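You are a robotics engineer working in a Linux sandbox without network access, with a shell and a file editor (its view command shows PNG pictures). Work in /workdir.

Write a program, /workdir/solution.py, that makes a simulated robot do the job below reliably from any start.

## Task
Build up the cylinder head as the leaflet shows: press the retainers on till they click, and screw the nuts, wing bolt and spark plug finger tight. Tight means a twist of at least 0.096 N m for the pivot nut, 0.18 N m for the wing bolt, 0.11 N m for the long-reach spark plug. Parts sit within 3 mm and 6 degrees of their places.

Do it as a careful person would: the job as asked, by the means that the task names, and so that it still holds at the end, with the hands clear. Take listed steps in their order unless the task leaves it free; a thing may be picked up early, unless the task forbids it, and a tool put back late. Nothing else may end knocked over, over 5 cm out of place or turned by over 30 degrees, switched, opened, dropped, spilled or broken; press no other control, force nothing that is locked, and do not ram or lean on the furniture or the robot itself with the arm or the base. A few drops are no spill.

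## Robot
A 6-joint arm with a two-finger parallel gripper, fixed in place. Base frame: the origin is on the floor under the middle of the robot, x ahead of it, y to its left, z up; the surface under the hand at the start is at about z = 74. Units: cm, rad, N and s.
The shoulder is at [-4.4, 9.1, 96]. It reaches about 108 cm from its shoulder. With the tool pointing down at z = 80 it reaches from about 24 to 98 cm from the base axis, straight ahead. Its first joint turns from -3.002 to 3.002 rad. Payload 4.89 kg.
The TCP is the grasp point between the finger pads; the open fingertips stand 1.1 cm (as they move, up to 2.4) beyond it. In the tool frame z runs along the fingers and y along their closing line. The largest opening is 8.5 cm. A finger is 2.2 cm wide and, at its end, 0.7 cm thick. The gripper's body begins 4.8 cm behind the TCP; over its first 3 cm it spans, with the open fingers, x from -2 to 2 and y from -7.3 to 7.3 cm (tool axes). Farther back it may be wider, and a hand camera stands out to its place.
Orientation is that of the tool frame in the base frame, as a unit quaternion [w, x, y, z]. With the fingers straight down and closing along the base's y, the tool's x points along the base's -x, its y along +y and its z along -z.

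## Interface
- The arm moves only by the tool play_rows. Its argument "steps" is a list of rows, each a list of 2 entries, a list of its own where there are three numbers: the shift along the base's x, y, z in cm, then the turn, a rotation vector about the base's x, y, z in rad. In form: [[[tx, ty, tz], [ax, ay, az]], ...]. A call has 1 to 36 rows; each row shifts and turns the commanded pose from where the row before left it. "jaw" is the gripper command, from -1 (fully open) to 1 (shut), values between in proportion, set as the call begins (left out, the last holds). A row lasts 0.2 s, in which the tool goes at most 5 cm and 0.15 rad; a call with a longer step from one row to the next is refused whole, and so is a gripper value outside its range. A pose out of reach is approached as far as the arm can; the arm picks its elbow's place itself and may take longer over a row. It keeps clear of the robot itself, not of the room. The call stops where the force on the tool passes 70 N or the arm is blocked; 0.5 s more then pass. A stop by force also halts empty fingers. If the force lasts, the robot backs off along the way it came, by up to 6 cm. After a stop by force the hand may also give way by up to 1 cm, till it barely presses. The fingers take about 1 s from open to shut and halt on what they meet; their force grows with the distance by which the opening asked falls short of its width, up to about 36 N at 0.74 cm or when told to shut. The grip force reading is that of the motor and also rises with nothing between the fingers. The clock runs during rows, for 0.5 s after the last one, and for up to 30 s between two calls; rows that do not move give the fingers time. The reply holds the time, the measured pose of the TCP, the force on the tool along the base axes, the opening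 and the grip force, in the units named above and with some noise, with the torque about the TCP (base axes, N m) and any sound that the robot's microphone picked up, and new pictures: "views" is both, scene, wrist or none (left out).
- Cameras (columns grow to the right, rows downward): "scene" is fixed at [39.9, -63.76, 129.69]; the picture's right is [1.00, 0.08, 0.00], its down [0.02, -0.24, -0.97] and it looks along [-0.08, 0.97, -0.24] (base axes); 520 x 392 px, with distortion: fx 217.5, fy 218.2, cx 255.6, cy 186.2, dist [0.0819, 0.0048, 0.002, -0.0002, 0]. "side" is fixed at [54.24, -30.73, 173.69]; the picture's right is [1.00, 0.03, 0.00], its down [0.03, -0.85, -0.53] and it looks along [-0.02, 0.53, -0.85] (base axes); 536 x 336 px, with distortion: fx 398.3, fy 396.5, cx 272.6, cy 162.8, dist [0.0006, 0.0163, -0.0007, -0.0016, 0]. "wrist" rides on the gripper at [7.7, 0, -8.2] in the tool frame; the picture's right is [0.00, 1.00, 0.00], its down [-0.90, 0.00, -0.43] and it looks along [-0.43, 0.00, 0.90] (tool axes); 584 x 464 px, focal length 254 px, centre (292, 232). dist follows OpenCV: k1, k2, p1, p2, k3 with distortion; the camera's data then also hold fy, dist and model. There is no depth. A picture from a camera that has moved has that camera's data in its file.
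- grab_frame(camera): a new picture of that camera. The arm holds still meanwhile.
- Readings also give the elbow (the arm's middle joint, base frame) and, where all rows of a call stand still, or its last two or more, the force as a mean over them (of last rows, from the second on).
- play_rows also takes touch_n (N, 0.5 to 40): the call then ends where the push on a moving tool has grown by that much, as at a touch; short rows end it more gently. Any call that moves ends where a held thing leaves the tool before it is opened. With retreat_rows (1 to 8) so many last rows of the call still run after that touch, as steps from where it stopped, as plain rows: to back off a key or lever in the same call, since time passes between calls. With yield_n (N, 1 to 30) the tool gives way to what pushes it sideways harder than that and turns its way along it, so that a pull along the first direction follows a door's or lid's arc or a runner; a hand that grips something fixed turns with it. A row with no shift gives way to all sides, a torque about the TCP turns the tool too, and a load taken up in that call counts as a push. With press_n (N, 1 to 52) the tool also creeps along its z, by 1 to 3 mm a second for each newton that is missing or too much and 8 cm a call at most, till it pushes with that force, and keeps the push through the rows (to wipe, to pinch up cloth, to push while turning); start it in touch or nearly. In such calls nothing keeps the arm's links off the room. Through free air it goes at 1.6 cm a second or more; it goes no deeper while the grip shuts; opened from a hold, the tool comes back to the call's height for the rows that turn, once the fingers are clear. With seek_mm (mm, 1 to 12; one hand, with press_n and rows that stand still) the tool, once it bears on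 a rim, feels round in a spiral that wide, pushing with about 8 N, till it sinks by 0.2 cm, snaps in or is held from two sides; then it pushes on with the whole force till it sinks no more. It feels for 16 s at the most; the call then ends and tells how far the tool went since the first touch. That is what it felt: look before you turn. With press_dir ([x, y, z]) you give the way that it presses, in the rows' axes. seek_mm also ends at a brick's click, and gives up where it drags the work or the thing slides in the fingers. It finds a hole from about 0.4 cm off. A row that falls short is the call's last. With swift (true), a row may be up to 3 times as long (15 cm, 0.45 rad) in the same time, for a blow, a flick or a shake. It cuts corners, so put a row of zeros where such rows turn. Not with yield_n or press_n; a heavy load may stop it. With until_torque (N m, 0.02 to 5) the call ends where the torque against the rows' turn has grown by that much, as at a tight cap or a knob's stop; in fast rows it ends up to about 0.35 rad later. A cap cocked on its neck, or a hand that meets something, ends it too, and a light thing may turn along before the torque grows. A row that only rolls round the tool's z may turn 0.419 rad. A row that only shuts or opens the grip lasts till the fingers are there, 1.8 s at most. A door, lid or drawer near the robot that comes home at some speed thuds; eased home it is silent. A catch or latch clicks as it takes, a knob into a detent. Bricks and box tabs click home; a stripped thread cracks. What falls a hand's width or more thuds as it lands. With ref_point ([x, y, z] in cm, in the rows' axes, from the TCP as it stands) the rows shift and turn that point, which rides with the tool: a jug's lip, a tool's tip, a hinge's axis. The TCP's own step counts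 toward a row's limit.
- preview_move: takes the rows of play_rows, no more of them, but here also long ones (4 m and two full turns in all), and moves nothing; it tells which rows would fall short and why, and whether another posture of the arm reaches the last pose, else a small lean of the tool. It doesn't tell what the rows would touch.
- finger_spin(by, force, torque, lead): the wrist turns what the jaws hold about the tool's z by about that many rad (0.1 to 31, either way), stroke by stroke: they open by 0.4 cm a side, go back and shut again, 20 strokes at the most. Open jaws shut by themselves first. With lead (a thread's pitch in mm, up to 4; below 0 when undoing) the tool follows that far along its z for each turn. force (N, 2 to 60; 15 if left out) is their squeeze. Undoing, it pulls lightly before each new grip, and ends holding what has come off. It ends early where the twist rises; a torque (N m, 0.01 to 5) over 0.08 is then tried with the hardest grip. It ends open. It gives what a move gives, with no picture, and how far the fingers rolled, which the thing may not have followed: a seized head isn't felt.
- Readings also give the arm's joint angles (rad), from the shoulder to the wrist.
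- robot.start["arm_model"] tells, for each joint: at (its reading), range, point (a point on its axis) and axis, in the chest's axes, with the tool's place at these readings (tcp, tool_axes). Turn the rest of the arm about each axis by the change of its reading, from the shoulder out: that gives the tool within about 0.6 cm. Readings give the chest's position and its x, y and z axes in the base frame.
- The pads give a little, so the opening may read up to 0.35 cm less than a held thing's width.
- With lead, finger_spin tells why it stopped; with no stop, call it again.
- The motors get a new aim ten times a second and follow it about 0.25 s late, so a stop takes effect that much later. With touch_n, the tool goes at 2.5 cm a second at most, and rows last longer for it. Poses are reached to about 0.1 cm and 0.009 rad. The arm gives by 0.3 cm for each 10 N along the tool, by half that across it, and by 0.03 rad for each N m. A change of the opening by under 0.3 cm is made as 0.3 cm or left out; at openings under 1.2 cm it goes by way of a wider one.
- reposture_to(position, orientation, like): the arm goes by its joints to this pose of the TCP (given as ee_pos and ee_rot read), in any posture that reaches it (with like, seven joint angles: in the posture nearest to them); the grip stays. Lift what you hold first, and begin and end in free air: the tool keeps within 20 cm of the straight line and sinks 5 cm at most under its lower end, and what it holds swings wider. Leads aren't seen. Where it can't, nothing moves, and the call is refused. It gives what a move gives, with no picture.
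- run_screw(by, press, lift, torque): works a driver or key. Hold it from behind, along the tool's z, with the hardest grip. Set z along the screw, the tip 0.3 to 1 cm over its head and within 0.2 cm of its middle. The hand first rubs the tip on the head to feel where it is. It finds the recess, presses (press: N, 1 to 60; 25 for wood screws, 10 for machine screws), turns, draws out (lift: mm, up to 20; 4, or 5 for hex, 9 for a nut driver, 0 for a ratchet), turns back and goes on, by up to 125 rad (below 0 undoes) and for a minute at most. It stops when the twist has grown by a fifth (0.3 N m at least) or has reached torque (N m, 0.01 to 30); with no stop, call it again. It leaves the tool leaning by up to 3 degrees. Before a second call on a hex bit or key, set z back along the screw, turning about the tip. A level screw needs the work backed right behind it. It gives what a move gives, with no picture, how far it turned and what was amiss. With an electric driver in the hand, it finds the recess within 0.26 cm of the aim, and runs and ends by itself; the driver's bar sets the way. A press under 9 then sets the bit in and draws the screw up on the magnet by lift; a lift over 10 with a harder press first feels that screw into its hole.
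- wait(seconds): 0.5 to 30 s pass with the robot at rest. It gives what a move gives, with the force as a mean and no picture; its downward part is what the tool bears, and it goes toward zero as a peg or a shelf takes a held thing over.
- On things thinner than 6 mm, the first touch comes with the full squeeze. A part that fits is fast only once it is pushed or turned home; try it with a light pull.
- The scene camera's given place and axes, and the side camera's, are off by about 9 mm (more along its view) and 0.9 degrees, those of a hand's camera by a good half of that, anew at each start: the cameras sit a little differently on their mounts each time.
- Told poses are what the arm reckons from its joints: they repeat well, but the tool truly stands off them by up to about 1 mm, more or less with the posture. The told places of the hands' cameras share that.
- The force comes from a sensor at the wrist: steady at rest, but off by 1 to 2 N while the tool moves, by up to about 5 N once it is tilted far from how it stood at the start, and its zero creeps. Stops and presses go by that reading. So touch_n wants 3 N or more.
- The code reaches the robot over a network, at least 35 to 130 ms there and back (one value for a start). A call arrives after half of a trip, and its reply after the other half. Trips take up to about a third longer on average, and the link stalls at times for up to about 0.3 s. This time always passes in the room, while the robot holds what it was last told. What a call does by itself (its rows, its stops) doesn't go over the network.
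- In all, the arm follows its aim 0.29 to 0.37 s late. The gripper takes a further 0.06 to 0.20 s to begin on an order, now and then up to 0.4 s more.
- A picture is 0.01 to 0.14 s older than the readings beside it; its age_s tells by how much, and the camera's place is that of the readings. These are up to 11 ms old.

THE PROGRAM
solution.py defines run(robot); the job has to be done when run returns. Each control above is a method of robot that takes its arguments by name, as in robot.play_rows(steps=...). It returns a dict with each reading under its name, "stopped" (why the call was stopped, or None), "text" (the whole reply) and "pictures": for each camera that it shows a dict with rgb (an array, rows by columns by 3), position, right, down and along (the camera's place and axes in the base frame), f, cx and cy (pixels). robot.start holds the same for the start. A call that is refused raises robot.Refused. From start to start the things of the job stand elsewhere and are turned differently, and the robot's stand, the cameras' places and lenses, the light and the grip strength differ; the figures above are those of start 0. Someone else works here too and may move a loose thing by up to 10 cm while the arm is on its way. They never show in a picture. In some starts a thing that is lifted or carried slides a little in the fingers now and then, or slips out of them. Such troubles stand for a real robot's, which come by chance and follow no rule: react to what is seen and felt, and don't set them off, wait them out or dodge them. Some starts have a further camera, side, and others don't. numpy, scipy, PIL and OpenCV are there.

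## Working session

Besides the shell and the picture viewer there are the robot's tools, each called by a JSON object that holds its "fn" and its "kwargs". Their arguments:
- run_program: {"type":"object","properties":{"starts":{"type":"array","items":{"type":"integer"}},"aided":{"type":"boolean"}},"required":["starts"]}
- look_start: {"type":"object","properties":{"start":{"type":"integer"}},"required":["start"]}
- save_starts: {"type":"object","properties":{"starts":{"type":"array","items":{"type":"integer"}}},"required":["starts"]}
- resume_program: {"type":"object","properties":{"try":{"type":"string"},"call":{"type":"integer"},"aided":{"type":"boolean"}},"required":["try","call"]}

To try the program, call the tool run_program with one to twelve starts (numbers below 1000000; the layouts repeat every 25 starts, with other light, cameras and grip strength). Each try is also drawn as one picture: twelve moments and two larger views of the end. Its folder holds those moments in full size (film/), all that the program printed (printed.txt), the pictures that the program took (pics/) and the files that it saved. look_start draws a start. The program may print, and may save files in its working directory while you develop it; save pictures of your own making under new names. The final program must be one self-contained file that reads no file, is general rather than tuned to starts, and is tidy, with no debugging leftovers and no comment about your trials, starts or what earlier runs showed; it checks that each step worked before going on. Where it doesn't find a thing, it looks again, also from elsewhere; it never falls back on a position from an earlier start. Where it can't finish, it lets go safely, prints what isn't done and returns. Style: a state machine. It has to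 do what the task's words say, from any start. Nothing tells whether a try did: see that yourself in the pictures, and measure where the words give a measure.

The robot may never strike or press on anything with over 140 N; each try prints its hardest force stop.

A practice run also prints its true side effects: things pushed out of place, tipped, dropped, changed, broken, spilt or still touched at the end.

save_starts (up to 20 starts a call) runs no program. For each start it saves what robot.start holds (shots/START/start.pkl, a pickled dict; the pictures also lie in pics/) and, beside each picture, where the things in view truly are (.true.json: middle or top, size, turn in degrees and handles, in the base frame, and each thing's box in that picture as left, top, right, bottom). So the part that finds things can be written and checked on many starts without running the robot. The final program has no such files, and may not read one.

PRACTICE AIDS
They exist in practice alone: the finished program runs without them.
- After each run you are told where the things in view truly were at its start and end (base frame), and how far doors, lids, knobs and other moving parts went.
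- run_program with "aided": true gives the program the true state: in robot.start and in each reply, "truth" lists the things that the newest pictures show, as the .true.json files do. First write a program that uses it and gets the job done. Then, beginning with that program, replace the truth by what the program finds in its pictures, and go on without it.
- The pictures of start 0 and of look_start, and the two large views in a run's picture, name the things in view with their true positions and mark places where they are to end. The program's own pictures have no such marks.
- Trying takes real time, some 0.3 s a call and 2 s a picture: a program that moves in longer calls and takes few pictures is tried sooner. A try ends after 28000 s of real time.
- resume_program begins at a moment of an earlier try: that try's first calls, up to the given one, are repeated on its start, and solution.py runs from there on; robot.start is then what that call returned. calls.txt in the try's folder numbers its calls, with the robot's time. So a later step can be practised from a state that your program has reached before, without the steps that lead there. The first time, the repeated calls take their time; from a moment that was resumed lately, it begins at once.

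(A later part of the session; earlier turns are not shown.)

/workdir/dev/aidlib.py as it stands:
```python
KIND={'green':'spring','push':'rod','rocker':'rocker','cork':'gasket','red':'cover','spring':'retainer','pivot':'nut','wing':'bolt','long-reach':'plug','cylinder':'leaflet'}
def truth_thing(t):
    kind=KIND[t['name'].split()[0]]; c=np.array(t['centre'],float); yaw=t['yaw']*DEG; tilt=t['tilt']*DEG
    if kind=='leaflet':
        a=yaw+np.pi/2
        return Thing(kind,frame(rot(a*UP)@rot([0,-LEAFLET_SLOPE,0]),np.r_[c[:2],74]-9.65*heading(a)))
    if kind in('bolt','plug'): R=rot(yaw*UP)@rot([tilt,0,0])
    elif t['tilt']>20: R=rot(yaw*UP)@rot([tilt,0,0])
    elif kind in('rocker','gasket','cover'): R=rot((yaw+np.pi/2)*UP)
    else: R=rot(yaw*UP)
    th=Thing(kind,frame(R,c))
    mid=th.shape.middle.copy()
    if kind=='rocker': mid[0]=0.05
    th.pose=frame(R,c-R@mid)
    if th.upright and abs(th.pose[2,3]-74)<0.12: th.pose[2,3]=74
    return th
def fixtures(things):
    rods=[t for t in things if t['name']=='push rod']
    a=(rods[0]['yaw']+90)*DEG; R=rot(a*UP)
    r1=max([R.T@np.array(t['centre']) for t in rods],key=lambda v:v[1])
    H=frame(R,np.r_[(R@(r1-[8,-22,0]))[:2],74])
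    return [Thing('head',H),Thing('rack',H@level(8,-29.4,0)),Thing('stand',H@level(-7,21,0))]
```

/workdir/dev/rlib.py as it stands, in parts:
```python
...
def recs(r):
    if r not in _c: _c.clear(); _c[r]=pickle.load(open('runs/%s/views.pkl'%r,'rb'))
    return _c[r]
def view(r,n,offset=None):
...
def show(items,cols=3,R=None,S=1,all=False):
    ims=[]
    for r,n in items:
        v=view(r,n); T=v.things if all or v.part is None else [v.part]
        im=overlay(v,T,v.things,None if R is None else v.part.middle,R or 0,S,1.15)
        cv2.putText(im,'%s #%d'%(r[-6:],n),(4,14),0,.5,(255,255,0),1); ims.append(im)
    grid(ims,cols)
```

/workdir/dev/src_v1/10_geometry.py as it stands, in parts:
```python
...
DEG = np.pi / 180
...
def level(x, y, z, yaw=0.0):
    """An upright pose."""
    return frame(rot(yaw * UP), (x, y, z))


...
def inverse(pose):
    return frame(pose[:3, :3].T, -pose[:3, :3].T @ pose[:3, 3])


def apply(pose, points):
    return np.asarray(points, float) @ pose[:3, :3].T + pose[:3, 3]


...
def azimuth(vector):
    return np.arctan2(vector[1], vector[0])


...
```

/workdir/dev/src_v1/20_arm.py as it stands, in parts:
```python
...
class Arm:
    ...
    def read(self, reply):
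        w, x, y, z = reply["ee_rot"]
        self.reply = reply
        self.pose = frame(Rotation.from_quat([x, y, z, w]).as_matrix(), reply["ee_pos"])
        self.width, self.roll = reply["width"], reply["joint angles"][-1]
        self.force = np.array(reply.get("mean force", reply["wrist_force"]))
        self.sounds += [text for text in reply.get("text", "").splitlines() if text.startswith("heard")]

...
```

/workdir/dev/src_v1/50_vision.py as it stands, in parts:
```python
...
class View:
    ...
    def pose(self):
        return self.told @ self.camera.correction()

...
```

```bash
cd /workdir; cat src/58_eyes.py; cat dev/log.py dev/build.sh dev/lg.sh dev/rlib.py
```

```text
# Turns about its own axis, in degrees, after which a thing looks much the same.
TWINS = {"head": (90, 180, 270), "rack": (180,), "cover": (90,), "gasket": (90,), "rocker": (180,),
         "nut": (20, 40), "bolt": (30, 60, 90, 120, 150), "plug": (30,)}
# The least merit of a true find.
MERITS = {"head": 0.45, "rack": 0.45, "leaflet": 0.4, "cover": 0.35, "gasket": 0.25, "spring": 0.15,
          "retainer": 0.25, "nut": 0.12, "rocker": 0.22, "rod": 0.25, "bolt": 0.22, "plug": 0.2}


def resting(thing, spread):
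    """The doubt about a thing that stands or lies on something."""
    axis = thing.pose[:3, 2]
    if thing.kind == "leaflet":
        return Doubt(thing.pose, thing.pose[:3, 3], (2 * spread, 2 * spread, 0.2), (0, 0.03, 0.1 * spread),
                     rot(azimuth(axis) * UP))
    if thing.kind in SHAFTS and not thing.on_its_side:
        return Doubt(thing.pose, thing.pose[:3, 3], (0.05, 0.05, 0.1), (0.025, 0.025, 0.15 * (thing.kind != "rod")))
    yaw = min(0.15, 1.2 * spread / thing.shape.radius)
    if thing.on_its_side:
        return Doubt(thing.pose, thing.middle, (spread, spread, 0.2), (0.15, 0.06, yaw), rot(azimuth(axis) * UP))
    return Doubt(thing.pose, thing.middle, (spread, spread, 0.04),
                 (0, 0, 0 if thing.kind in ("spring", "retainer") else yaw))


def lying_flat(thing, table):
    """The doubt about a thing on its side, if nothing but the table is under it."""
    axes = rot(azimuth(thing.pose[:3, 2]) * UP)
    pose = frame(axes, table * UP) @ lying(thing.kind, thing.roll)
    pose = shifted(pose, (thing.middle - apply(pose, thing.shape.middle)) * [1, 1, 0])
    return Doubt(pose, apply(pose, thing.shape.middle), (0.1, 0.1, 0.02), (0.05, 0.001, 0.02), axes)


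class Eyes:
    """Takes pictures with the wrist camera and finds things in them."""

    def __init__(self, arm, bench):
        self.arm, self.bench = arm, bench
        self.camera = Camera()

    def snap(self):
        picture = self.arm.picture()
        return View(self.camera, picture, self.arm.pose, self.arm.width)

    def best_views(self, thing, views, count=5):
        """The nearest views that show most of the thing."""
        def distance(view):
            return np.linalg.norm(view.pose[:3, 3] - thing.middle)

        views = sorted((view for view in views if view.inside(view.project(thing.middle), 0)), key=distance)
        seen = outlines(thing, views[:2 * count], self.bench.things)
        seen.sort(key=lambda outline: distance(outline.view) / outline.share)
        return [outline.view for outline in seen[:count]]

    def settle(self, thing, views, spread, twins=False):
        """Fits a thing at rest, if asked also turned to its look-alike poses. Gives its likeness."""
        starts = [thing.pose]
        if twins:
            starts += [thing.pose @ level(0, 0, 0, turn * DEG) for turn in TWINS.get(thing.kind, ())]
            if thing.kind in ("bolt", "plug") and not thing.upright:
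                starts += [turned(pose, np.pi * UP, thing.middle) for pose in starts]
        results = []
        for thing.pose in starts:
            results.append((fit(thing, views, self.bench.things, resting(thing, spread)), thing.pose))
        best, pose = max(results, key=lambda result: result[0])
        thing.pose = pose
        if twins and thing.on_its_side and thing.kind in SHAFTS:
            flat = fit(thing, views, self.bench.things, lying_flat(thing, self.bench.table))
            if flat < 0.8 * best:
                thing.pose = pose
        return best

    def merit(self, thing, views):
        """How sure it is that the thing stands there, by its edges and its colour."""
        seen = outlines(thing, views, self.bench.things)
        if len(seen) < 2:
            return 0.0
        merit = likeness(seen, thing.pose[None])[0]
        if thing.kind != "head":
            merit *= np.exp(-0.5 * (((tint(thing, seen) - TINTS[thing.kind]) / (0.16, 0.16, 0.6)) ** 2).sum())
        return merit

    def find(self, kinds, views, centre, half, cell, fallen=False):
        """Searches a square of the table for one thing for each entry of kinds, and adds those that
        it finds to the bench. Gives them."""
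        if not kinds:
            return []
        chart = Chart(views, self.bench.table, centre, half, cell, self.bench.things)
        candidates = []
        for kind in sorted(set(kinds)):
            for rest, period in RESTS[kind][:None if fallen else 1]:
                for pose in chart.search(kind, rest, period, 3 + 3 * kinds.count(kind)):
                    thing = Thing(kind, pose)
                    close = self.best_views(thing, views)
                    self.settle(thing, close, 1.2 * cell)
                    candidates.append((self.merit(thing, close) / MERITS[kind], thing, close))
        wanted, found = list(kinds), []
        for merit, thing, close in sorted(candidates, key=lambda entry: -entry[0] * entry[1].shape.radius ** 0.5):
            if merit > 1 and thing.kind in wanted and self.bench.distance(thing.middle[None])[0] > 0.4:
                self.settle(thing, close, cell, twins=True)
                wanted.remove(thing.kind)
                found.append(thing)
                self.bench.things.append(thing)
        return found

    def find_at(self, thing, views):
        """Adds the thing to the bench if the views show it about where its pose is."""
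        close = self.best_views(thing, views)
        self.settle(thing, close, 0.2, twins=True)
        if self.merit(thing, close) > MERITS[thing.kind]:
            self.bench.things.append(thing)

    def confirm(self, thing, views):
        """Fits a thing to close views. Tells whether the newest of them shows it there."""
        self.settle(thing, views, 0.25, twins=True)
        return likeness(outlines(thing, views[-1:], self.bench.things), thing.pose[None])[0] > 0.2

    def in_hand(self, part, held, hold, swivel):
        """The pose of the held part in the tool frame, as a picture shows it now."""
        view = self.snap()
        seen = Thing(part.kind, view.tool @ held)
        fit(seen, [view], [], Doubt(seen.pose, apply(seen.pose, hold.point), (0.12, 0.04, 0.1),
                                    (0.008, swivel, 0.008), view.tool[:3, :3]))
        return inverse(view.tool) @ seen.pose

    def inspect(self, part, views, starts):
        """Fits a part that has been put on, from each of some poses. Gives its best likeness."""
        yaw = 0.15 if part.kind in ("nut", "bolt", "plug") else 0.05 * (part.kind in TWINS)
        results = []
        for part.pose in starts:
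            doubt = Doubt(part.pose, part.middle, (0.15, 0.15, 0.2), (0.02, 0.02, yaw))
            results.append((fit(part, views, self.bench.things, doubt), part.pose))
        best, part.pose = max(results, key=lambda result: result[0])
        return best

    def raise_bench(self, rise):
        """Corrects the height of all that was seen, and the camera's place along the tool."""
        self.camera.offset[:3] -= rise * self.camera.mount[2, :3]
        self.bench.table += rise
        for thing in self.bench.things:
            thing.pose = shifted(thing.pose, rise * UP)


import pickle,time,traceback,os
np.set_printoptions(precision=2,suppress=True,linewidth=200)
def f2(v): return '('+','.join('%.2f'%x for x in np.ravel(v))+')'
class Dev(Job):
    def __init__(s,robot):
        super().__init__(robot)
        s.out=open('log.txt','w'); s.n=0; s.truth=[]; s.saved=[]; s.notes=[]
        arm,eyes=s.arm,s.eyes
        if ONLY: s.steps=[x for x in s.steps if x.kind in ONLY]
        call=arm.call
        def logged(rows,**o):
            s.n+=1
            try: return call(rows,**o)
            finally:
                r=arm.reply
                if 'views' in o: s.truth=r.get('truth',[])
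                s.out.write('    #%d t%.0f n%d %s p%s w%.2f f%s tq%.2f r%.2f %s %s\n'%(s.n,r['t'],len(rows),o or '',f2(arm.pose[:3,3]),arm.width,f2(arm.force),r['torque'][2],arm.roll,(r['stopped'] or '')[:45],[l for l in r['text'].splitlines() if l.startswith('heard')] or ''))
                if 'heard' in r['text'] and 'snap' not in r['text']: s.note([l for l in r['text'].splitlines() if l.startswith('heard')][0])
        arm.call=logged
        snap=eyes.snap
        def snapped():
            v=snap(); v.n=s.n
            s.saved.append(dict(n=s.n,state=s.state,pic={k:(cv2.imencode('.jpg',x,[cv2.IMWRITE_JPEG_QUALITY,97,cv2.IMWRITE_JPEG_SAMPLING_FACTOR,cv2.IMWRITE_JPEG_SAMPLING_FACTOR_444])[1] if k=='rgb' else x) for k,x in arm.reply['pictures']['wrist'].items()},pose=arm.pose.copy(),width=arm.width,truth=s.truth,offset=eyes.camera.offset.copy(),table=s.bench.table,
                things=[(t.kind,t.pose.copy(),t.fitted,t is s.part) for t in s.bench.things],held=None if s.held is None else s.held.copy()))
            return v
        eyes.snap=snapped
        ih=eyes.in_hand
        def in_hand(part,held,*a):
            new=ih(part,held,*a); d=new[:3,3]-held[:3,3]
            s.log('HAND %s change%s rot%s prior-err %s err %s'%(part.kind,f2(d),f2(rotvec(new[:3,:3]@held[:3,:3].T)/DEG),s.err(Thing(part.kind,arm.pose@held),arm.pose),s.err(Thing(part.kind,arm.pose@new),arm.pose)))
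            return new
        eyes.in_hand=in_hand
        cf=eyes.confirm
        def confirm(t,views):
            m=t.middle; ok=cf(t,views)
            s.log('CONF %s %s like %.2f moved%s err %s'%(t.kind,ok,likeness(outlines(t,views[-1:],s.bench.things),t.pose[None])[0],f2(t.middle-m),s.err(t)))
            return ok
        eyes.confirm=confirm
        ins=eyes.inspect
        def inspect(t,views,starts):
            p=starts[0]; l=ins(t,views,starts); H=s.bench.head.pose
            s.log('INSP %s like %.2f off%s rot%s err %s truth %s'%(t.kind,l,f2((t.pose[:3,3]-p[:3,3])@H[:3,:3]),f2(rotvec(t.pose[:3,:3]@p[:3,:3].T)/DEG),s.err(t),s.raw(t)))
            return l
        eyes.inspect=inspect
    def match(s,t):
        c=[x for x in s.truth if KIND.get(x['name'].split()[0])==t.kind]
        return min(c,key=lambda x:np.linalg.norm(np.array(x['centre'])-t.middle)) if c else None
    def raw(s,t):
        x=s.match(t)
        return x and '%s y%.0f t%.0f'%(x['centre'],x['yaw'],x['tilt'])
    def err(s,t,tool=None):
        x=s.match(t)
        if not x: return '-'
        m=t.shape.middle.copy()
        if t.kind=='rocker': m[0]=0.05
        d=apply(t.pose,m)-x['centre']
        if tool is not None: d=d@tool[:3,:3]
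        return '%s tilt %.0f/%.0f'%(f2(d),np.degrees(np.arccos(np.clip(t.pose[2,2],-1,1))),x['tilt'])
    def log(s,text): s.out.write(text+'\n'); s.out.flush()
    def note(s,text): s.log('NOTE '+text); s.notes.append('#%d %s'%(s.n,text))
    def plan(s):
        t0=time.process_time(); super().plan(); g=s.grasp
        s.log('PLAN %s -> %s hold %d tilt %.0f open %.1f cost %.1f cpu %.1f'%(s.part.kind,s.place.name,HOLDS[s.part.kind].index(g.hold),np.degrees(np.arccos(-g.pose[2,2])),g.opening,g.cost,time.process_time()-t0))
    def insert(s,pose):
        n=s.n
        try: super().insert(pose)
        finally:
            if s.held is not None:
                d=(s.arm.pose@s.held)[:3,3]-pose[:3,3]
                s.log('INS %s %s calls %d d%s'%(s.part.kind,s.place.name,s.n-n,f2(d)))
                if s.n-n>9: s.notes.append('%s/%s %d calls'%(s.part.kind,s.place.name,s.n-n))
    def take_stock(s,views,*a):
        before=list(s.bench.things); super().take_stock(views,*a)
        s.log('STOCK '+'; '.join('%s %.2f %s'%(t.kind,s.eyes.merit(t,s.eyes.best_views(t,views)) if t.kind!='stand' else 0,f2(t.middle)) for t in s.bench.things if t not in before)+' MISSING %s'%s.missing())
    def feel_table(s):
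        z=s.bench.table; super().feel_table(); s.log('TABLE %.2f -> %.2f head %s yaw %.2f cam %s'%(z,s.bench.table,f2(s.bench.head.pose[:3,3]),azimuth(s.bench.head.pose[:3,0])/DEG,f2(s.eyes.camera.offset*[1,1,1,57,57,57])))
    def run(s):
        for st in State:
            name=st.name.lower()
            if hasattr(s,name):
                def wrapped(f=getattr(s,name),name=name):
                    s.state=name; s.log('== %s #%d %s cpu %.0f'%(name,s.n,s.steps[0].kind if s.steps else '',time.process_time()))
                    if name=='search': s.note('search '+s.steps[0].kind)
                    try: return f()
                    except Setback as e: s.note('%s(%s): %s'%(name,s.steps[0].kind if s.steps else '',e)); raise
                setattr(s,name,wrapped)
        try: super().run()
        except Exception: traceback.print_exc(limit=-3); s.log(traceback.format_exc())
        finally:
            s.log('END '+'; '.join('%s %s y%.0f t%.0f'%(x['name'],x['centre'],x['yaw'],x['tilt']) for x in s.truth)); pickle.dump(s.saved,open('views.pkl','wb')); s.out.close()
            print('left',len(s.steps),'calls',s.n,'cpu %.0f'%time.process_time(),'|',' | '.join(s.notes)[:700])
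def run(robot): Dev(robot).run()
#!/bin/bash
# build.sh final | build.sh [kind,kind,...]
cd /workdir
if [ "$1" = final ]; then cat src/[1-9]*.py > solution.py; else (cat src/[1-9]*.py dev/aidlib.py; echo "ONLY='$1'.split(',') if '$1' else None"; cat dev/log.py) > solution.py; fi
python -c "import ast;ast.parse(open('solution.py').read())" && python -m pyflakes solution.py 2>/dev/null | head; wc -l solution.py
#!/bin/bash
# lg.sh run from to [width] : log lines between two calls
awk -v a=$2 -v b=$3 '/^    #/{n=substr($1,2)+0} n>=a&&n<=b' /workdir/runs/*$1/log.txt | sed "s/^    //; s/'//g; s/stopped in row/STOP/; s/touch_n: 4.0/T/; s/{views: wrist}/V/; s/{jaw: \(-\?[0-9]\.[0-9]\)[0-9]*}/J\1/" | cut -c1-${4:-150}
import sys,pickle,glob,time,os; sys.path.insert(0,'dev')
for f in sorted(glob.glob('src/[1-9]*.py'))+['dev/aidlib.py']: exec(compile(open(f).read(),f,'exec'))
exec(open('dev/vlib.py').read().split("def overlay")[1].join(["def overlay",""]).split("def others")[0])
np.set_printoptions(precision=2,suppress=True,linewidth=200)
def rundir(r): return glob.glob('runs/%s'%r)[0] if '_' in r else r
_c={}
def recs(r):
    if r not in _c: _c.clear(); _c[r]=pickle.load(open('runs/%s/views.pkl'%r,'rb'))
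    return _c[r]
def view(r,n,offset=None):
    R=recs(r); d=[x for x in R if x['n']==n][0]; cam=Camera()
    for x in R:
        if x['n']<=n:
            p=x['pic']; cam.mounts.append(inverse(x['pose'])@frame(Rotation.from_matrix(np.array([p['right'],p['down'],p['along']]).T).as_matrix(),p['position']))
    p=dict(d['pic']); p['rgb']=cv2.imdecode(p['rgb'],1)
    v=View(cam,p,d['pose'],d['width']); cam.offset=d['offset'].copy() if offset is None else offset
    v.n=n; v.truth=d['truth']; v.held=d['held']; v.state=d['state']; v.table=d['table']; v.things=[]; v.part=None; v.width=d['width']
    for k,pose,fitted,me in d['things']:
        t=Thing(k,pose); t.fitted=fitted; v.things.append(t)
        if me: v.part=t
    if v.held is not None and v.part: v.part.pose=v.tool@v.held
    return v
def show(items,cols=3,R=None,S=1,all=False):
    ims=[]
    for r,n in items:
        v=view(r,n); T=v.things if all or v.part is None else [v.part]
        im=overlay(v,T,v.things,None if R is None else v.part.middle,R or 0,S,1.15)
        cv2.putText(im,'%s #%d'%(r[-6:],n),(4,14),0,.5,(255,255,0),1); ims.append(im)
    grid(ims,cols)
```

```bash
cd /workdir; for r in runs/032_start*; do echo "== $r"; grep -E "^NOTE" $r/log.txt | cut -c6-90 | uniq -c | head -8; grep -E "left the tool" $r/log.txt | cut -c1-120; done; ls runs | tail -40 | tr '\n' ' '
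```

```text
== runs/032_start200
      1 heard: thud
      1 fasten(bolt): the wing bolt is not on its thread
      1 search bolt
     11 fetch(bolt): the wing bolt cannot be taken where it is
== runs/032_start201
      1 put(cover): the part slipped out of the fingers
      2 search cover
      1 search(cover): the rocker cover was not found
      1 search cover
      1 search(cover): the rocker cover was not found
      1 search cover
      1 search(cover): the rocker cover was not found
      1 search cover
== runs/032_start203
      1 search gasket
      1 search plug
      1 search(plug): the spark plug was not found
      1 search plug
      1 search(plug): the spark plug was not found
      1 search plug
      1 search(plug): the spark plug was not found
      1 search plug
== runs/032_start204
     12 fetch(gasket): the fingers did not close on the cover gasket
== runs/032_start205
      1 put(bolt): the part slipped out of the fingers
      1 search bolt
     11 fetch(bolt): the wing bolt cannot be taken where it is
== runs/032_start208
      2 put(bolt): the wing bolt did not go into its place
      1 put(bolt): the part slipped out of the fingers
      2 search bolt
      1 search(bolt): the wing bolt was not found
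      1 search bolt
      1 search(bolt): the wing bolt was not found
      1 search bolt
      1 look(bolt): the arm was stopped on its way
== runs/032_start209
== runs/032_start210
      1 heard: thud
      1 put(cover): the part slipped out of the fingers
      1 search cover
== runs/032_start213
      7 put(bolt): the wing bolt did not go into its place
== runs/032_start214
      1 survey(gasket): the table is not where the pictures show it
== runs/032_start222
      1 put(gasket): the part slipped out of the fingers
      2 search gasket
      1 search(gasket): the cover gasket was not found
      1 search gasket
      1 search(gasket): the cover gasket was not found
      1 search gasket
      1 search(gasket): the cover gasket was not found
      1 search gasket
== runs/032_start224
      1 heard: thud
      1 put(bolt): the part slipped out of the fingers
      1 search bolt
      1 fetch(bolt): the wing bolt is caught
      1 put(bolt): the wing bolt did not go into its place
      1 put(bolt): the part slipped out of the fingers
      2 search bolt
      1 search(bolt): the wing bolt was not found
016_start15 017_start15 018_start15 019_start15 020_start15 021_start15 022_start15 023_start15 024_start15 025_start15 026_start15 027_start100 027_start101 028_start100 029_start101 029_start102 029_start103 029_start104 029_start105 029_start106 029_start107 029_start108 029_start109 029_start110 029_start111 029_start125 030_start5 031_start5 032_start200 032_start201 032_start203 032_start204 032_start205 032_start208 032_start209 032_start210 032_start213 032_start214 032_start222 032_start224 
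```

```bash
cd /workdir; for r in 201 205 208 210 222 224; do echo "== $r"; grep -nE -B4 "NOTE put.*slipped" runs/032_start$r/log.txt | sed "s/'//g" | cut -c1-170; done; cat runs/032_start210/calls.txt | sed -n 100,112p | cut -c1-250
```

```text
== 201
105-    #81 t190 n1  p(81.60,6.25,83.00) w4.59 f(-0.47,0.09,0.57) tq0.05 r-0.58  
106-    #82 t192 n8 {touch_n: 15} p(81.61,6.24,86.94) w4.59 f(-0.20,0.30,-2.70) tq0.01 r-0.58  
107-== put #82 cover cpu 31
108-    #83 t196 n21  p(68.25,-17.83,100.95) w0.65 f(0.10,0.10,-0.20) tq0.00 r-0.49 stopped in row 18: the held thing left the to 
109:NOTE put(cover): the part slipped out of the fingers
== 205
139-    #102 t231 n1  p(72.47,45.51,76.92) w0.53 f(-0.30,0.06,0.37) tq0.01 r1.22  
140-    #103 t233 n8 {touch_n: 15} p(72.45,45.51,80.87) w0.53 f(0.60,0.60,-0.20) tq-0.01 r1.22  
141-== put #103 bolt cpu 32
142-    #104 t235 n22  p(70.75,43.00,91.07) w0.00 f(0.10,0.30,-0.40) tq0.00 r1.28 stopped in row 8: the held thing left the too 
143:NOTE put(bolt): the part slipped out of the fingers
== 208
316-    #257 t487 n3 {touch_n: 4.0} p(61.38,-9.99,97.51) w0.31 f(-1.30,-0.30,0.20) tq0.00 r0.10  
317-    #258 t489 n18 {touch_n: 4.0} p(61.38,-9.99,97.39) w0.00 f(-0.80,0.30,0.70) tq0.00 r0.10 stopped in row 5: the force on the tool chang 
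318-    #259 t490 n4  p(61.31,-9.98,97.84) w0.00 f(-0.90,-0.10,0.00) tq-0.02 r0.10 stopped in row 3: the held thing left the too 
319-INS bolt seat calls 42 d(0.22,0.10,1.82)
320:NOTE put(bolt): the part slipped out of the fingers
== 210
110-    #86 t200 n8 {touch_n: 15} p(68.82,17.35,87.13) w3.40 f(-0.40,-0.20,-1.90) tq-0.01 r-0.58  
111-== put #86 cover cpu 32
112-    #87 t205 n35  p(44.00,-1.57,99.50) w0.00 f(-0.60,0.60,0.40) tq-0.01 r0.91 stopped in row 24: the held thing left the to [heard: thud]
113-NOTE heard: thud
114:NOTE put(cover): the part slipped out of the fingers
== 222
71-    #60 t149 n1  p(23.24,52.66,77.80) w0.64 f(-0.33,-0.13,0.53) tq-0.01 r-1.46  
72-    #61 t151 n8 {touch_n: 15} p(23.24,52.69,81.71) w0.64 f(-0.30,0.10,-0.30) tq-0.01 r-1.46  
73-== put #61 gasket cpu 30
74-    #62 t158 n34  p(48.73,50.41,95.06) w0.00 f(-0.30,-0.20,-0.20) tq-0.01 r1.28 stopped in row 30: the held thing left the to 
75:NOTE put(gasket): the part slipped out of the fingers
== 224
160-    #121 t289 n8 {touch_n: 15} p(92.01,43.62,80.94) w0.57 f(0.30,-0.30,-0.60) tq0.04 r-1.90  
161-== put #121 bolt cpu 44
162-    #122 t296 n36  p(64.03,26.23,90.95) w0.00 f(-0.20,0.00,0.10) tq-0.02 r0.83 stopped in row 30: the held thing left the to [heard: thud]
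163-NOTE heard: thud
164:NOTE put(bolt): the part slipped out of the fingers
--
358-    #280 t581 n2 {touch_n: 4.0} p(50.38,50.24,98.04) w0.31 f(-1.60,0.10,0.00) tq-0.01 r0.13  
359-    #281 t582 n3 {touch_n: 4.0} p(50.49,50.16,97.59) w0.31 f(-3.40,-1.30,1.80) tq0.01 r0.12  
360-    #282 t583 n18 {touch_n: 4.0} p(50.60,50.19,97.43) w0.00 f(-0.60,-0.40,1.10) tq0.00 r0.12 stopped in row 3: the held thing left the too 
361-INS bolt seat calls 34 d(0.35,-0.01,1.31)
362:NOTE put(bolt): the part slipped out of the fingers
100 230.0 s play_rows
101 231.3 s play_rows
102 234.2 s play_rows
103 236.3 s play_rows
104 238.2 s play_rows
105 239.1 s play_rows
106 241.4 s play_rows
107 246.2 s play_rows
108 247.0 s play_rows
109 251.0 s play_rows
110 252.1 s play_rows
111 255.1 s play_rows
112 256.8 s play_rows
```

```bash
cd /workdir; grep -nE "^==" runs/032_start209/log.txt | tail -22 | tr '\n' ' '; echo; dev/lg.sh 032_start209 168 186 110; echo ...; dev/lg.sh 032_start209 262 300 100
```

```text
117:== fasten #89 cover cpu 32 118:== check #89 cover cpu 32 124:== choose #93 bolt cpu 32 125:== look #93 bolt cpu 32 129:== fetch #95 bolt cpu 32 141:== put #103 bolt cpu 33 152:== look #111 bolt cpu 33 156:== fetch #113 bolt cpu 34 168:== put #121 bolt cpu 35 183:== fasten #133 bolt cpu 35 447:== check #396 bolt cpu 35 453:== choose #400 plug cpu 36 454:== look #400 plug cpu 36 458:== fetch #402 plug cpu 36 470:== put #410 plug cpu 37 480:== look #417 plug cpu 37 484:== fetch #419 plug cpu 37 496:== put #427 plug cpu 37 506:== fasten #434 plug cpu 38 592:== check #519 plug cpu 38 598:== choose #523  cpu 38 599:== finish #523  cpu 38 
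#168 t376 n11 {until_torque: 0.06} p(61.10,-0.09,96.52) w0.41 f(-4.30,0.20,3.20) tq-0.02 r0.47 STOP 4: the for
#169 t377 n1  p(61.10,-0.09,96.52) w0.41 f(-3.61,0.20,2.37) tq-0.02 r0.47  
#170 t378 n1  p(61.10,-0.09,96.52) w0.41 f(-4.20,0.80,2.40) tq0.04 r0.53  
#171 t379 n1  p(61.10,-0.09,96.52) w0.41 f(-4.10,0.68,2.49) tq0.04 r0.54  
#172 t380 n1  p(61.10,-0.10,96.51) w0.41 f(-3.80,0.90,2.60) tq0.01 r0.59  
#173 t381 n1  p(61.10,-0.10,96.51) w0.41 f(-3.78,0.96,2.53) tq0.01 r0.59  
#174 t382 n1  p(61.09,-0.10,96.51) w0.41 f(-4.20,0.50,2.60) tq0.04 r0.66  
#175 t383 n1  p(61.09,-0.10,96.51) w0.41 f(-4.01,0.67,2.58) tq0.01 r0.66  
#176 t384 n1  p(61.09,-0.10,96.51) w0.41 f(-3.00,0.70,2.30) tq0.01 r0.71  
#177 t385 n1  p(61.09,-0.10,96.51) w0.41 f(-3.32,0.88,3.01) tq0.03 r0.71  
#178 t386 n1  p(61.08,-0.10,96.51) w0.41 f(-3.50,0.70,3.10) tq0.04 r0.77  
#179 t386 n1  p(61.08,-0.10,96.51) w0.41 f(-3.49,0.45,3.22) tq0.03 r0.77  
#180 t387 n1  p(61.08,-0.10,96.51) w0.41 f(-3.70,0.50,2.30) tq0.02 r0.84  
#181 t388 n1  p(61.08,-0.10,96.51) w0.41 f(-3.63,0.47,2.52) tq0.02 r0.84  
#182 t389 n1  p(61.07,-0.10,96.51) w0.41 f(-3.30,0.60,2.90) tq0.03 r0.89  
#183 t390 n1  p(61.07,-0.10,96.51) w0.41 f(-3.44,0.71,3.04) tq0.03 r0.89  
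#184 t391 n1  p(61.07,-0.11,96.51) w0.41 f(-3.30,0.00,2.40) tq0.03 r0.95  
#185 t392 n1  p(61.07,-0.11,96.51) w0.41 f(-3.34,0.00,2.34) tq0.03 r0.95  
#186 t393 n1  p(61.07,-0.11,96.50) w0.41 f(-3.40,0.50,3.00) tq0.02 r1.01  
...
#262 t492 n1 J-0.0 p(60.97,-0.04,96.17) w4.61 f(0.86,-0.85,-0.07) tq0.02 r2.70  
#263 t494 n8  p(61.05,0.10,96.00) w4.61 f(0.00,-0.40,0.30) tq0.01 r-0.44  
#264 t495 n1  p(61.06,0.10,96.01) w4.61 f(0.00,-0.50,0.20) tq0.00 r-0.44  
#265 t497 n1 J1.0 p(61.09,-0.01,96.14) w0.41 f(-0.42,-1.22,2.62) tq-0.01 r-0.44  
#266 t498 n1  p(61.09,-0.01,96.14) w0.41 f(-1.04,-1.33,4.61) tq-0.01 r-0.44  
#267 t502 n11 {until_torque: 0.06} p(60.97,-0.04,96.08) w0.41 f(-2.20,-2.70,2.90) tq0.03 r2.70  
#268 t504 n1 J-0.0 p(60.97,-0.04,96.08) w4.61 f(0.21,-0.26,0.35) tq0.00 r2.70  
#269 t506 n8  p(61.08,0.04,95.97) w4.61 f(0.20,0.00,0.20) tq0.02 r-0.44  
#270 t507 n1  p(61.02,0.07,95.95) w4.61 f(0.30,-0.10,-0.10) tq0.00 r-0.44  
#271 t509 n1 J1.0 p(61.08,-0.01,96.08) w0.41 f(0.80,-1.93,1.50) tq-0.01 r-0.44  
#272 t510 n1  p(61.08,-0.01,96.08) w0.41 f(1.07,-3.37,2.41) tq0.00 r-0.44  
#273 t514 n11 {until_torque: 0.06} p(61.01,-0.02,96.03) w0.41 f(0.10,-1.10,1.00) tq-0.14 r2.60 STOP 
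#274 t515 n1  p(61.00,-0.02,96.03) w0.41 f(0.01,-0.81,0.72) tq-0.07 r2.60  
#275 t516 n1  p(61.00,-0.02,96.03) w0.41 f(-1.80,0.00,1.70) tq0.19 r2.66  
#276 t517 n1 J-0.0 p(61.00,-0.02,96.04) w4.61 f(-0.13,-0.03,-0.15) tq0.00 r2.66  
#277 t520 n8  p(60.99,0.00,96.03) w4.61 f(-0.40,0.30,0.60) tq0.00 r-0.48  
#278 t521 n1  p(61.13,0.02,95.97) w4.61 f(0.50,0.10,0.20) tq0.01 r-0.47  
#279 t522 n1 J1.0 p(61.12,0.03,96.06) w0.41 f(0.76,-0.54,0.99) tq0.11 r-0.48  
#280 t523 n1  p(61.12,0.03,96.06) w0.41 f(1.20,-1.11,2.06) tq0.11 r-0.48  
#281 t524 n11 {until_torque: 0.06} p(61.12,0.03,96.06) w0.41 f(-0.30,-0.40,1.10) tq-0.17 r-0.46 STOP
#282 t525 n1  p(61.12,0.03,96.06) w0.41 f(0.42,-0.25,1.06) tq-0.08 r-0.47  
#283 t526 n1  p(61.12,0.03,96.06) w0.41 f(-0.40,-0.50,0.20) tq0.24 r-0.42  
#284 t527 n1  p(61.12,0.02,96.06) w0.41 f(-0.10,-0.54,0.87) tq0.14 r-0.41  
#285 t528 n1  p(61.12,0.02,96.06) w0.43 f(-1.20,-0.20,1.40) tq0.22 r-0.36  
#286 t528 n1  p(61.12,0.02,96.06) w0.41 f(0.24,-0.30,0.35) tq0.15 r-0.36  
#287 t529 n1  p(61.12,0.02,96.06) w0.43 f(0.80,0.10,0.20) tq0.34 r-0.30  
#288 t530 n1  p(61.12,0.02,96.06) w0.41 f(-0.04,0.08,0.78) tq0.21 r-0.30  
#289 t531 n1  p(61.12,0.02,96.06) w0.43 f(1.80,-1.00,0.00) tq0.37 r-0.26  
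#290 t532 n1  p(61.12,0.01,96.06) w0.43 f(-0.05,-0.42,0.51) tq0.26 r-0.26  
#291 t533 n1  p(61.12,0.01,96.06) w0.43 f(0.70,-0.60,0.60) tq0.40 r-0.23  
#292 t534 n1  p(61.12,0.01,96.06) w0.43 f(-0.45,-0.51,1.15) tq0.23 r-0.23  
#293 t535 n1  p(61.12,0.01,96.06) w0.43 f(0.10,-0.30,0.40) tq0.41 r-0.20  
#294 t536 n1  p(61.12,0.01,96.06) w0.43 f(0.46,-0.07,0.80) tq0.27 r-0.19  
#295 t537 n1  p(61.12,0.01,96.06) w0.43 f(1.10,-0.70,0.20) tq0.45 r-0.16  
#296 t538 n1  p(61.12,0.01,96.06) w0.43 f(-0.26,-0.54,0.83) tq0.28 r-0.16  
#297 t538 n1  p(61.12,0.01,96.06) w0.43 f(1.80,-0.60,-0.20) tq0.51 r-0.13  
#298 t539 n1  p(61.12,0.01,96.06) w0.43 f(-0.03,-0.32,0.59) tq0.34 r-0.12  
#299 t540 n1  p(61.12,0.01,96.06) w0.43 f(0.02,-0.31,0.58) tq0.25 r-0.12  
#300 t541 n1  p(61.12,0.00,96.06) w0.41 f(-0.03,-0.27,0.60) tq0.20 r-0.12  
```

```bash
cd /workdir; grep -n "thud" runs/032_start200/log.txt | head -2; n=$(grep -m1 "heard: thud" runs/032_start200/log.txt | sed 's/^ *#\([0-9]*\).*/\1/'); dev/lg.sh 032_start200 $((n-12)) $((n+6)) 150
```

```text
217:    #160 t362 n36 {'touch_n': 4.0} p(53.39,39.40,104.51) w0.00 f(0.00,-0.70,-0.70) tq-0.02 r-0.06 stopped in row 5: the force on the tool chang ['heard: thud']
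218:NOTE heard: thud
#148 t345 n36 {T} p(53.78,39.58,104.40) w0.39 f(0.00,-0.60,0.30) tq-0.01 r-0.04 STOP 7: the force on the tool chang 
#149 t346 n4  p(53.77,39.57,105.32) w0.39 f(-0.30,-0.50,-1.40) tq-0.02 r-0.04  
#150 t347 n1 {T} p(53.63,39.72,105.09) w0.39 f(0.50,-0.80,-0.90) tq-0.02 r-0.04  
#151 t349 n2 {T} p(53.62,39.73,104.68) w0.39 f(-0.20,-0.40,-0.20) tq-0.03 r-0.04  
#152 t350 n36 {T} p(53.62,39.72,104.39) w0.39 f(0.20,-0.10,0.40) tq-0.01 r-0.04 STOP 6: the force on the tool chang 
#153 t352 n4  p(53.59,39.66,105.29) w0.39 f(0.20,-0.10,-0.80) tq-0.03 r-0.04  
#154 t353 n1 {T} p(53.77,39.49,105.09) w0.39 f(-0.10,-0.40,-0.80) tq-0.02 r-0.04  
#155 t354 n3 {T} p(53.74,39.41,104.69) w0.39 f(-0.10,-0.20,-0.40) tq-0.01 r-0.05  
#156 t356 n36 {T} p(53.74,39.42,104.41) w0.39 f(0.20,-0.40,0.70) tq-0.02 r-0.05 STOP 6: the force on the tool chang 
#157 t358 n4  p(53.71,39.40,105.29) w0.39 f(0.30,-0.60,-1.10) tq-0.01 r-0.05  
#158 t359 n1 {T} p(53.43,39.42,105.08) w0.39 f(-0.10,-0.20,-1.20) tq-0.01 r-0.05  
#159 t360 n2 {T} p(53.42,39.41,104.78) w0.39 f(0.10,-0.30,-0.30) tq-0.01 r-0.06  
#160 t362 n36 {T} p(53.39,39.40,104.51) w0.00 f(0.00,-0.70,-0.70) tq-0.02 r-0.06 STOP 5: the force on the tool chang [heard: thud]
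NOTE heard: thud
#161 t364 n4  p(53.42,39.42,105.44) w0.00 f(-0.30,-0.70,-1.00) tq-0.03 r-0.06  
#162 t365 n2 {T} p(53.89,39.71,105.24) w0.00 f(-0.30,-0.30,-0.40) tq-0.02 r-0.05  
#163 t366 n3 {T} p(54.01,39.78,104.79) w0.00 f(-0.50,-0.90,0.10) tq-0.02 r-0.04  
#164 t374 n36 {T} p(53.98,39.74,100.47) w0.00 f(0.40,-0.30,0.20) tq-0.04 r-0.05  
#165 t382 n36 {T} p(53.98,39.72,96.17) w0.00 f(0.10,-0.30,-0.20) tq-0.02 r-0.05  
#166 t384 n4 {T} p(53.97,39.72,95.71) w0.00 f(0.10,-0.60,0.00) tq-0.02 r-0.05  
INS bolt seat calls 28 d(0.26,0.26,-0.61)
== fasten #166 bolt cpu 35
```

```bash
cd /workdir; cat dev/vlib.py | sed -n '/def overlay/,/def others/p' | head -30; cat > /tmp/t.py <<'E'
exec(open('dev/rlib.py').read())
it=[]
for r in ('032_start200','032_start205'):
    R=recs(r); n=[x['n'] for x in R if x['state'] in('look','fetch')][-1]
    v=view(r,n); L=[t for t in v.things if t.kind=='leaflet'][0]
    b=v.part; Lf=level(*L.pose[:3,3],azimuth(L.pose[:3,0]))
    print(r,n,apply(inverse(Lf),apply(b.pose,[(0,0,0),(0,0,9.7)])),b.roll/DEG)
    it.append((r,n))
R=recs('032_start201'); print([(x['n'],x['state']) for x in R][24:50])
it+=[('032_start201',R[0]['n']),('032_start201',R[2]['n'])]
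show(it,2,all=True)
E
python /tmp/t.py
```

```text
def overlay(v,things,others=(),centre=None,R=60,S=4,gain=1.3):
    if centre is None: im=v.rgb; o=np.zeros(2)
    else:
        c=np.round(v.project(centre)); o=c-R
        im=cv2.getRectSubPix(v.rgb,(2*R+1,2*R+1),tuple(map(float,c)))
    im=np.clip(cv2.resize(im,None,fx=S,fy=S,interpolation=cv2.INTER_CUBIC)*gain,0,255).astype(np.uint8)
    for t in things:
        ol=Outline(t,v,[x for x in others if x is not t])
        for p in (v.project(apply(t.pose,ol.points))-o+.5)*S-.5:
            cv2.circle(im,(int(round(p[0])),int(round(p[1]))),1 if S>1.5 else 0,(0,255,255),-1)
    return im
def grid(ims,cols,out='/tmp/a.png'):
    h=max(i.shape[0] for i in ims); w=max(i.shape[1] for i in ims); rows=-(-len(ims)//cols)
    S=np.zeros((rows*h,cols*w,3),np.uint8)
    for k,im in enumerate(ims): S[k//cols*h:k//cols*h+im.shape[0],k%cols*w:k%cols*w+im.shape[1]]=im
    cv2.imwrite(out,S[...,::-1])
def others(things,t): return [x for x in things if x is not t]
032_start200 227 [[-0.93  5.82 -0.  ]
 [-2.39 15.37  0.81]] -99.54921481257065
032_start205 155 [[ -1.51 -22.87   0.03]
 [ -1.44 -13.21   0.84]] 92.66299168154575
[(53, 'look'), (55, 'fetch'), (63, 'put'), (70, 'check'), (72, 'check'), (74, 'look'), (76, 'fetch'), (86, 'search'), (88, 'search'), (90, 'search'), (92, 'search'), (94, 'search'), (96, 'search'), (98, 'search'), (100, 'search'), (102, 'search'), (104, 'search'), (106, 'search'), (108, 'search'), (110, 'search'), (112, 'search'), (114, 'search'), (116, 'search'), (118, 'search'), (120, 'search'), (122, 'search')]
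```

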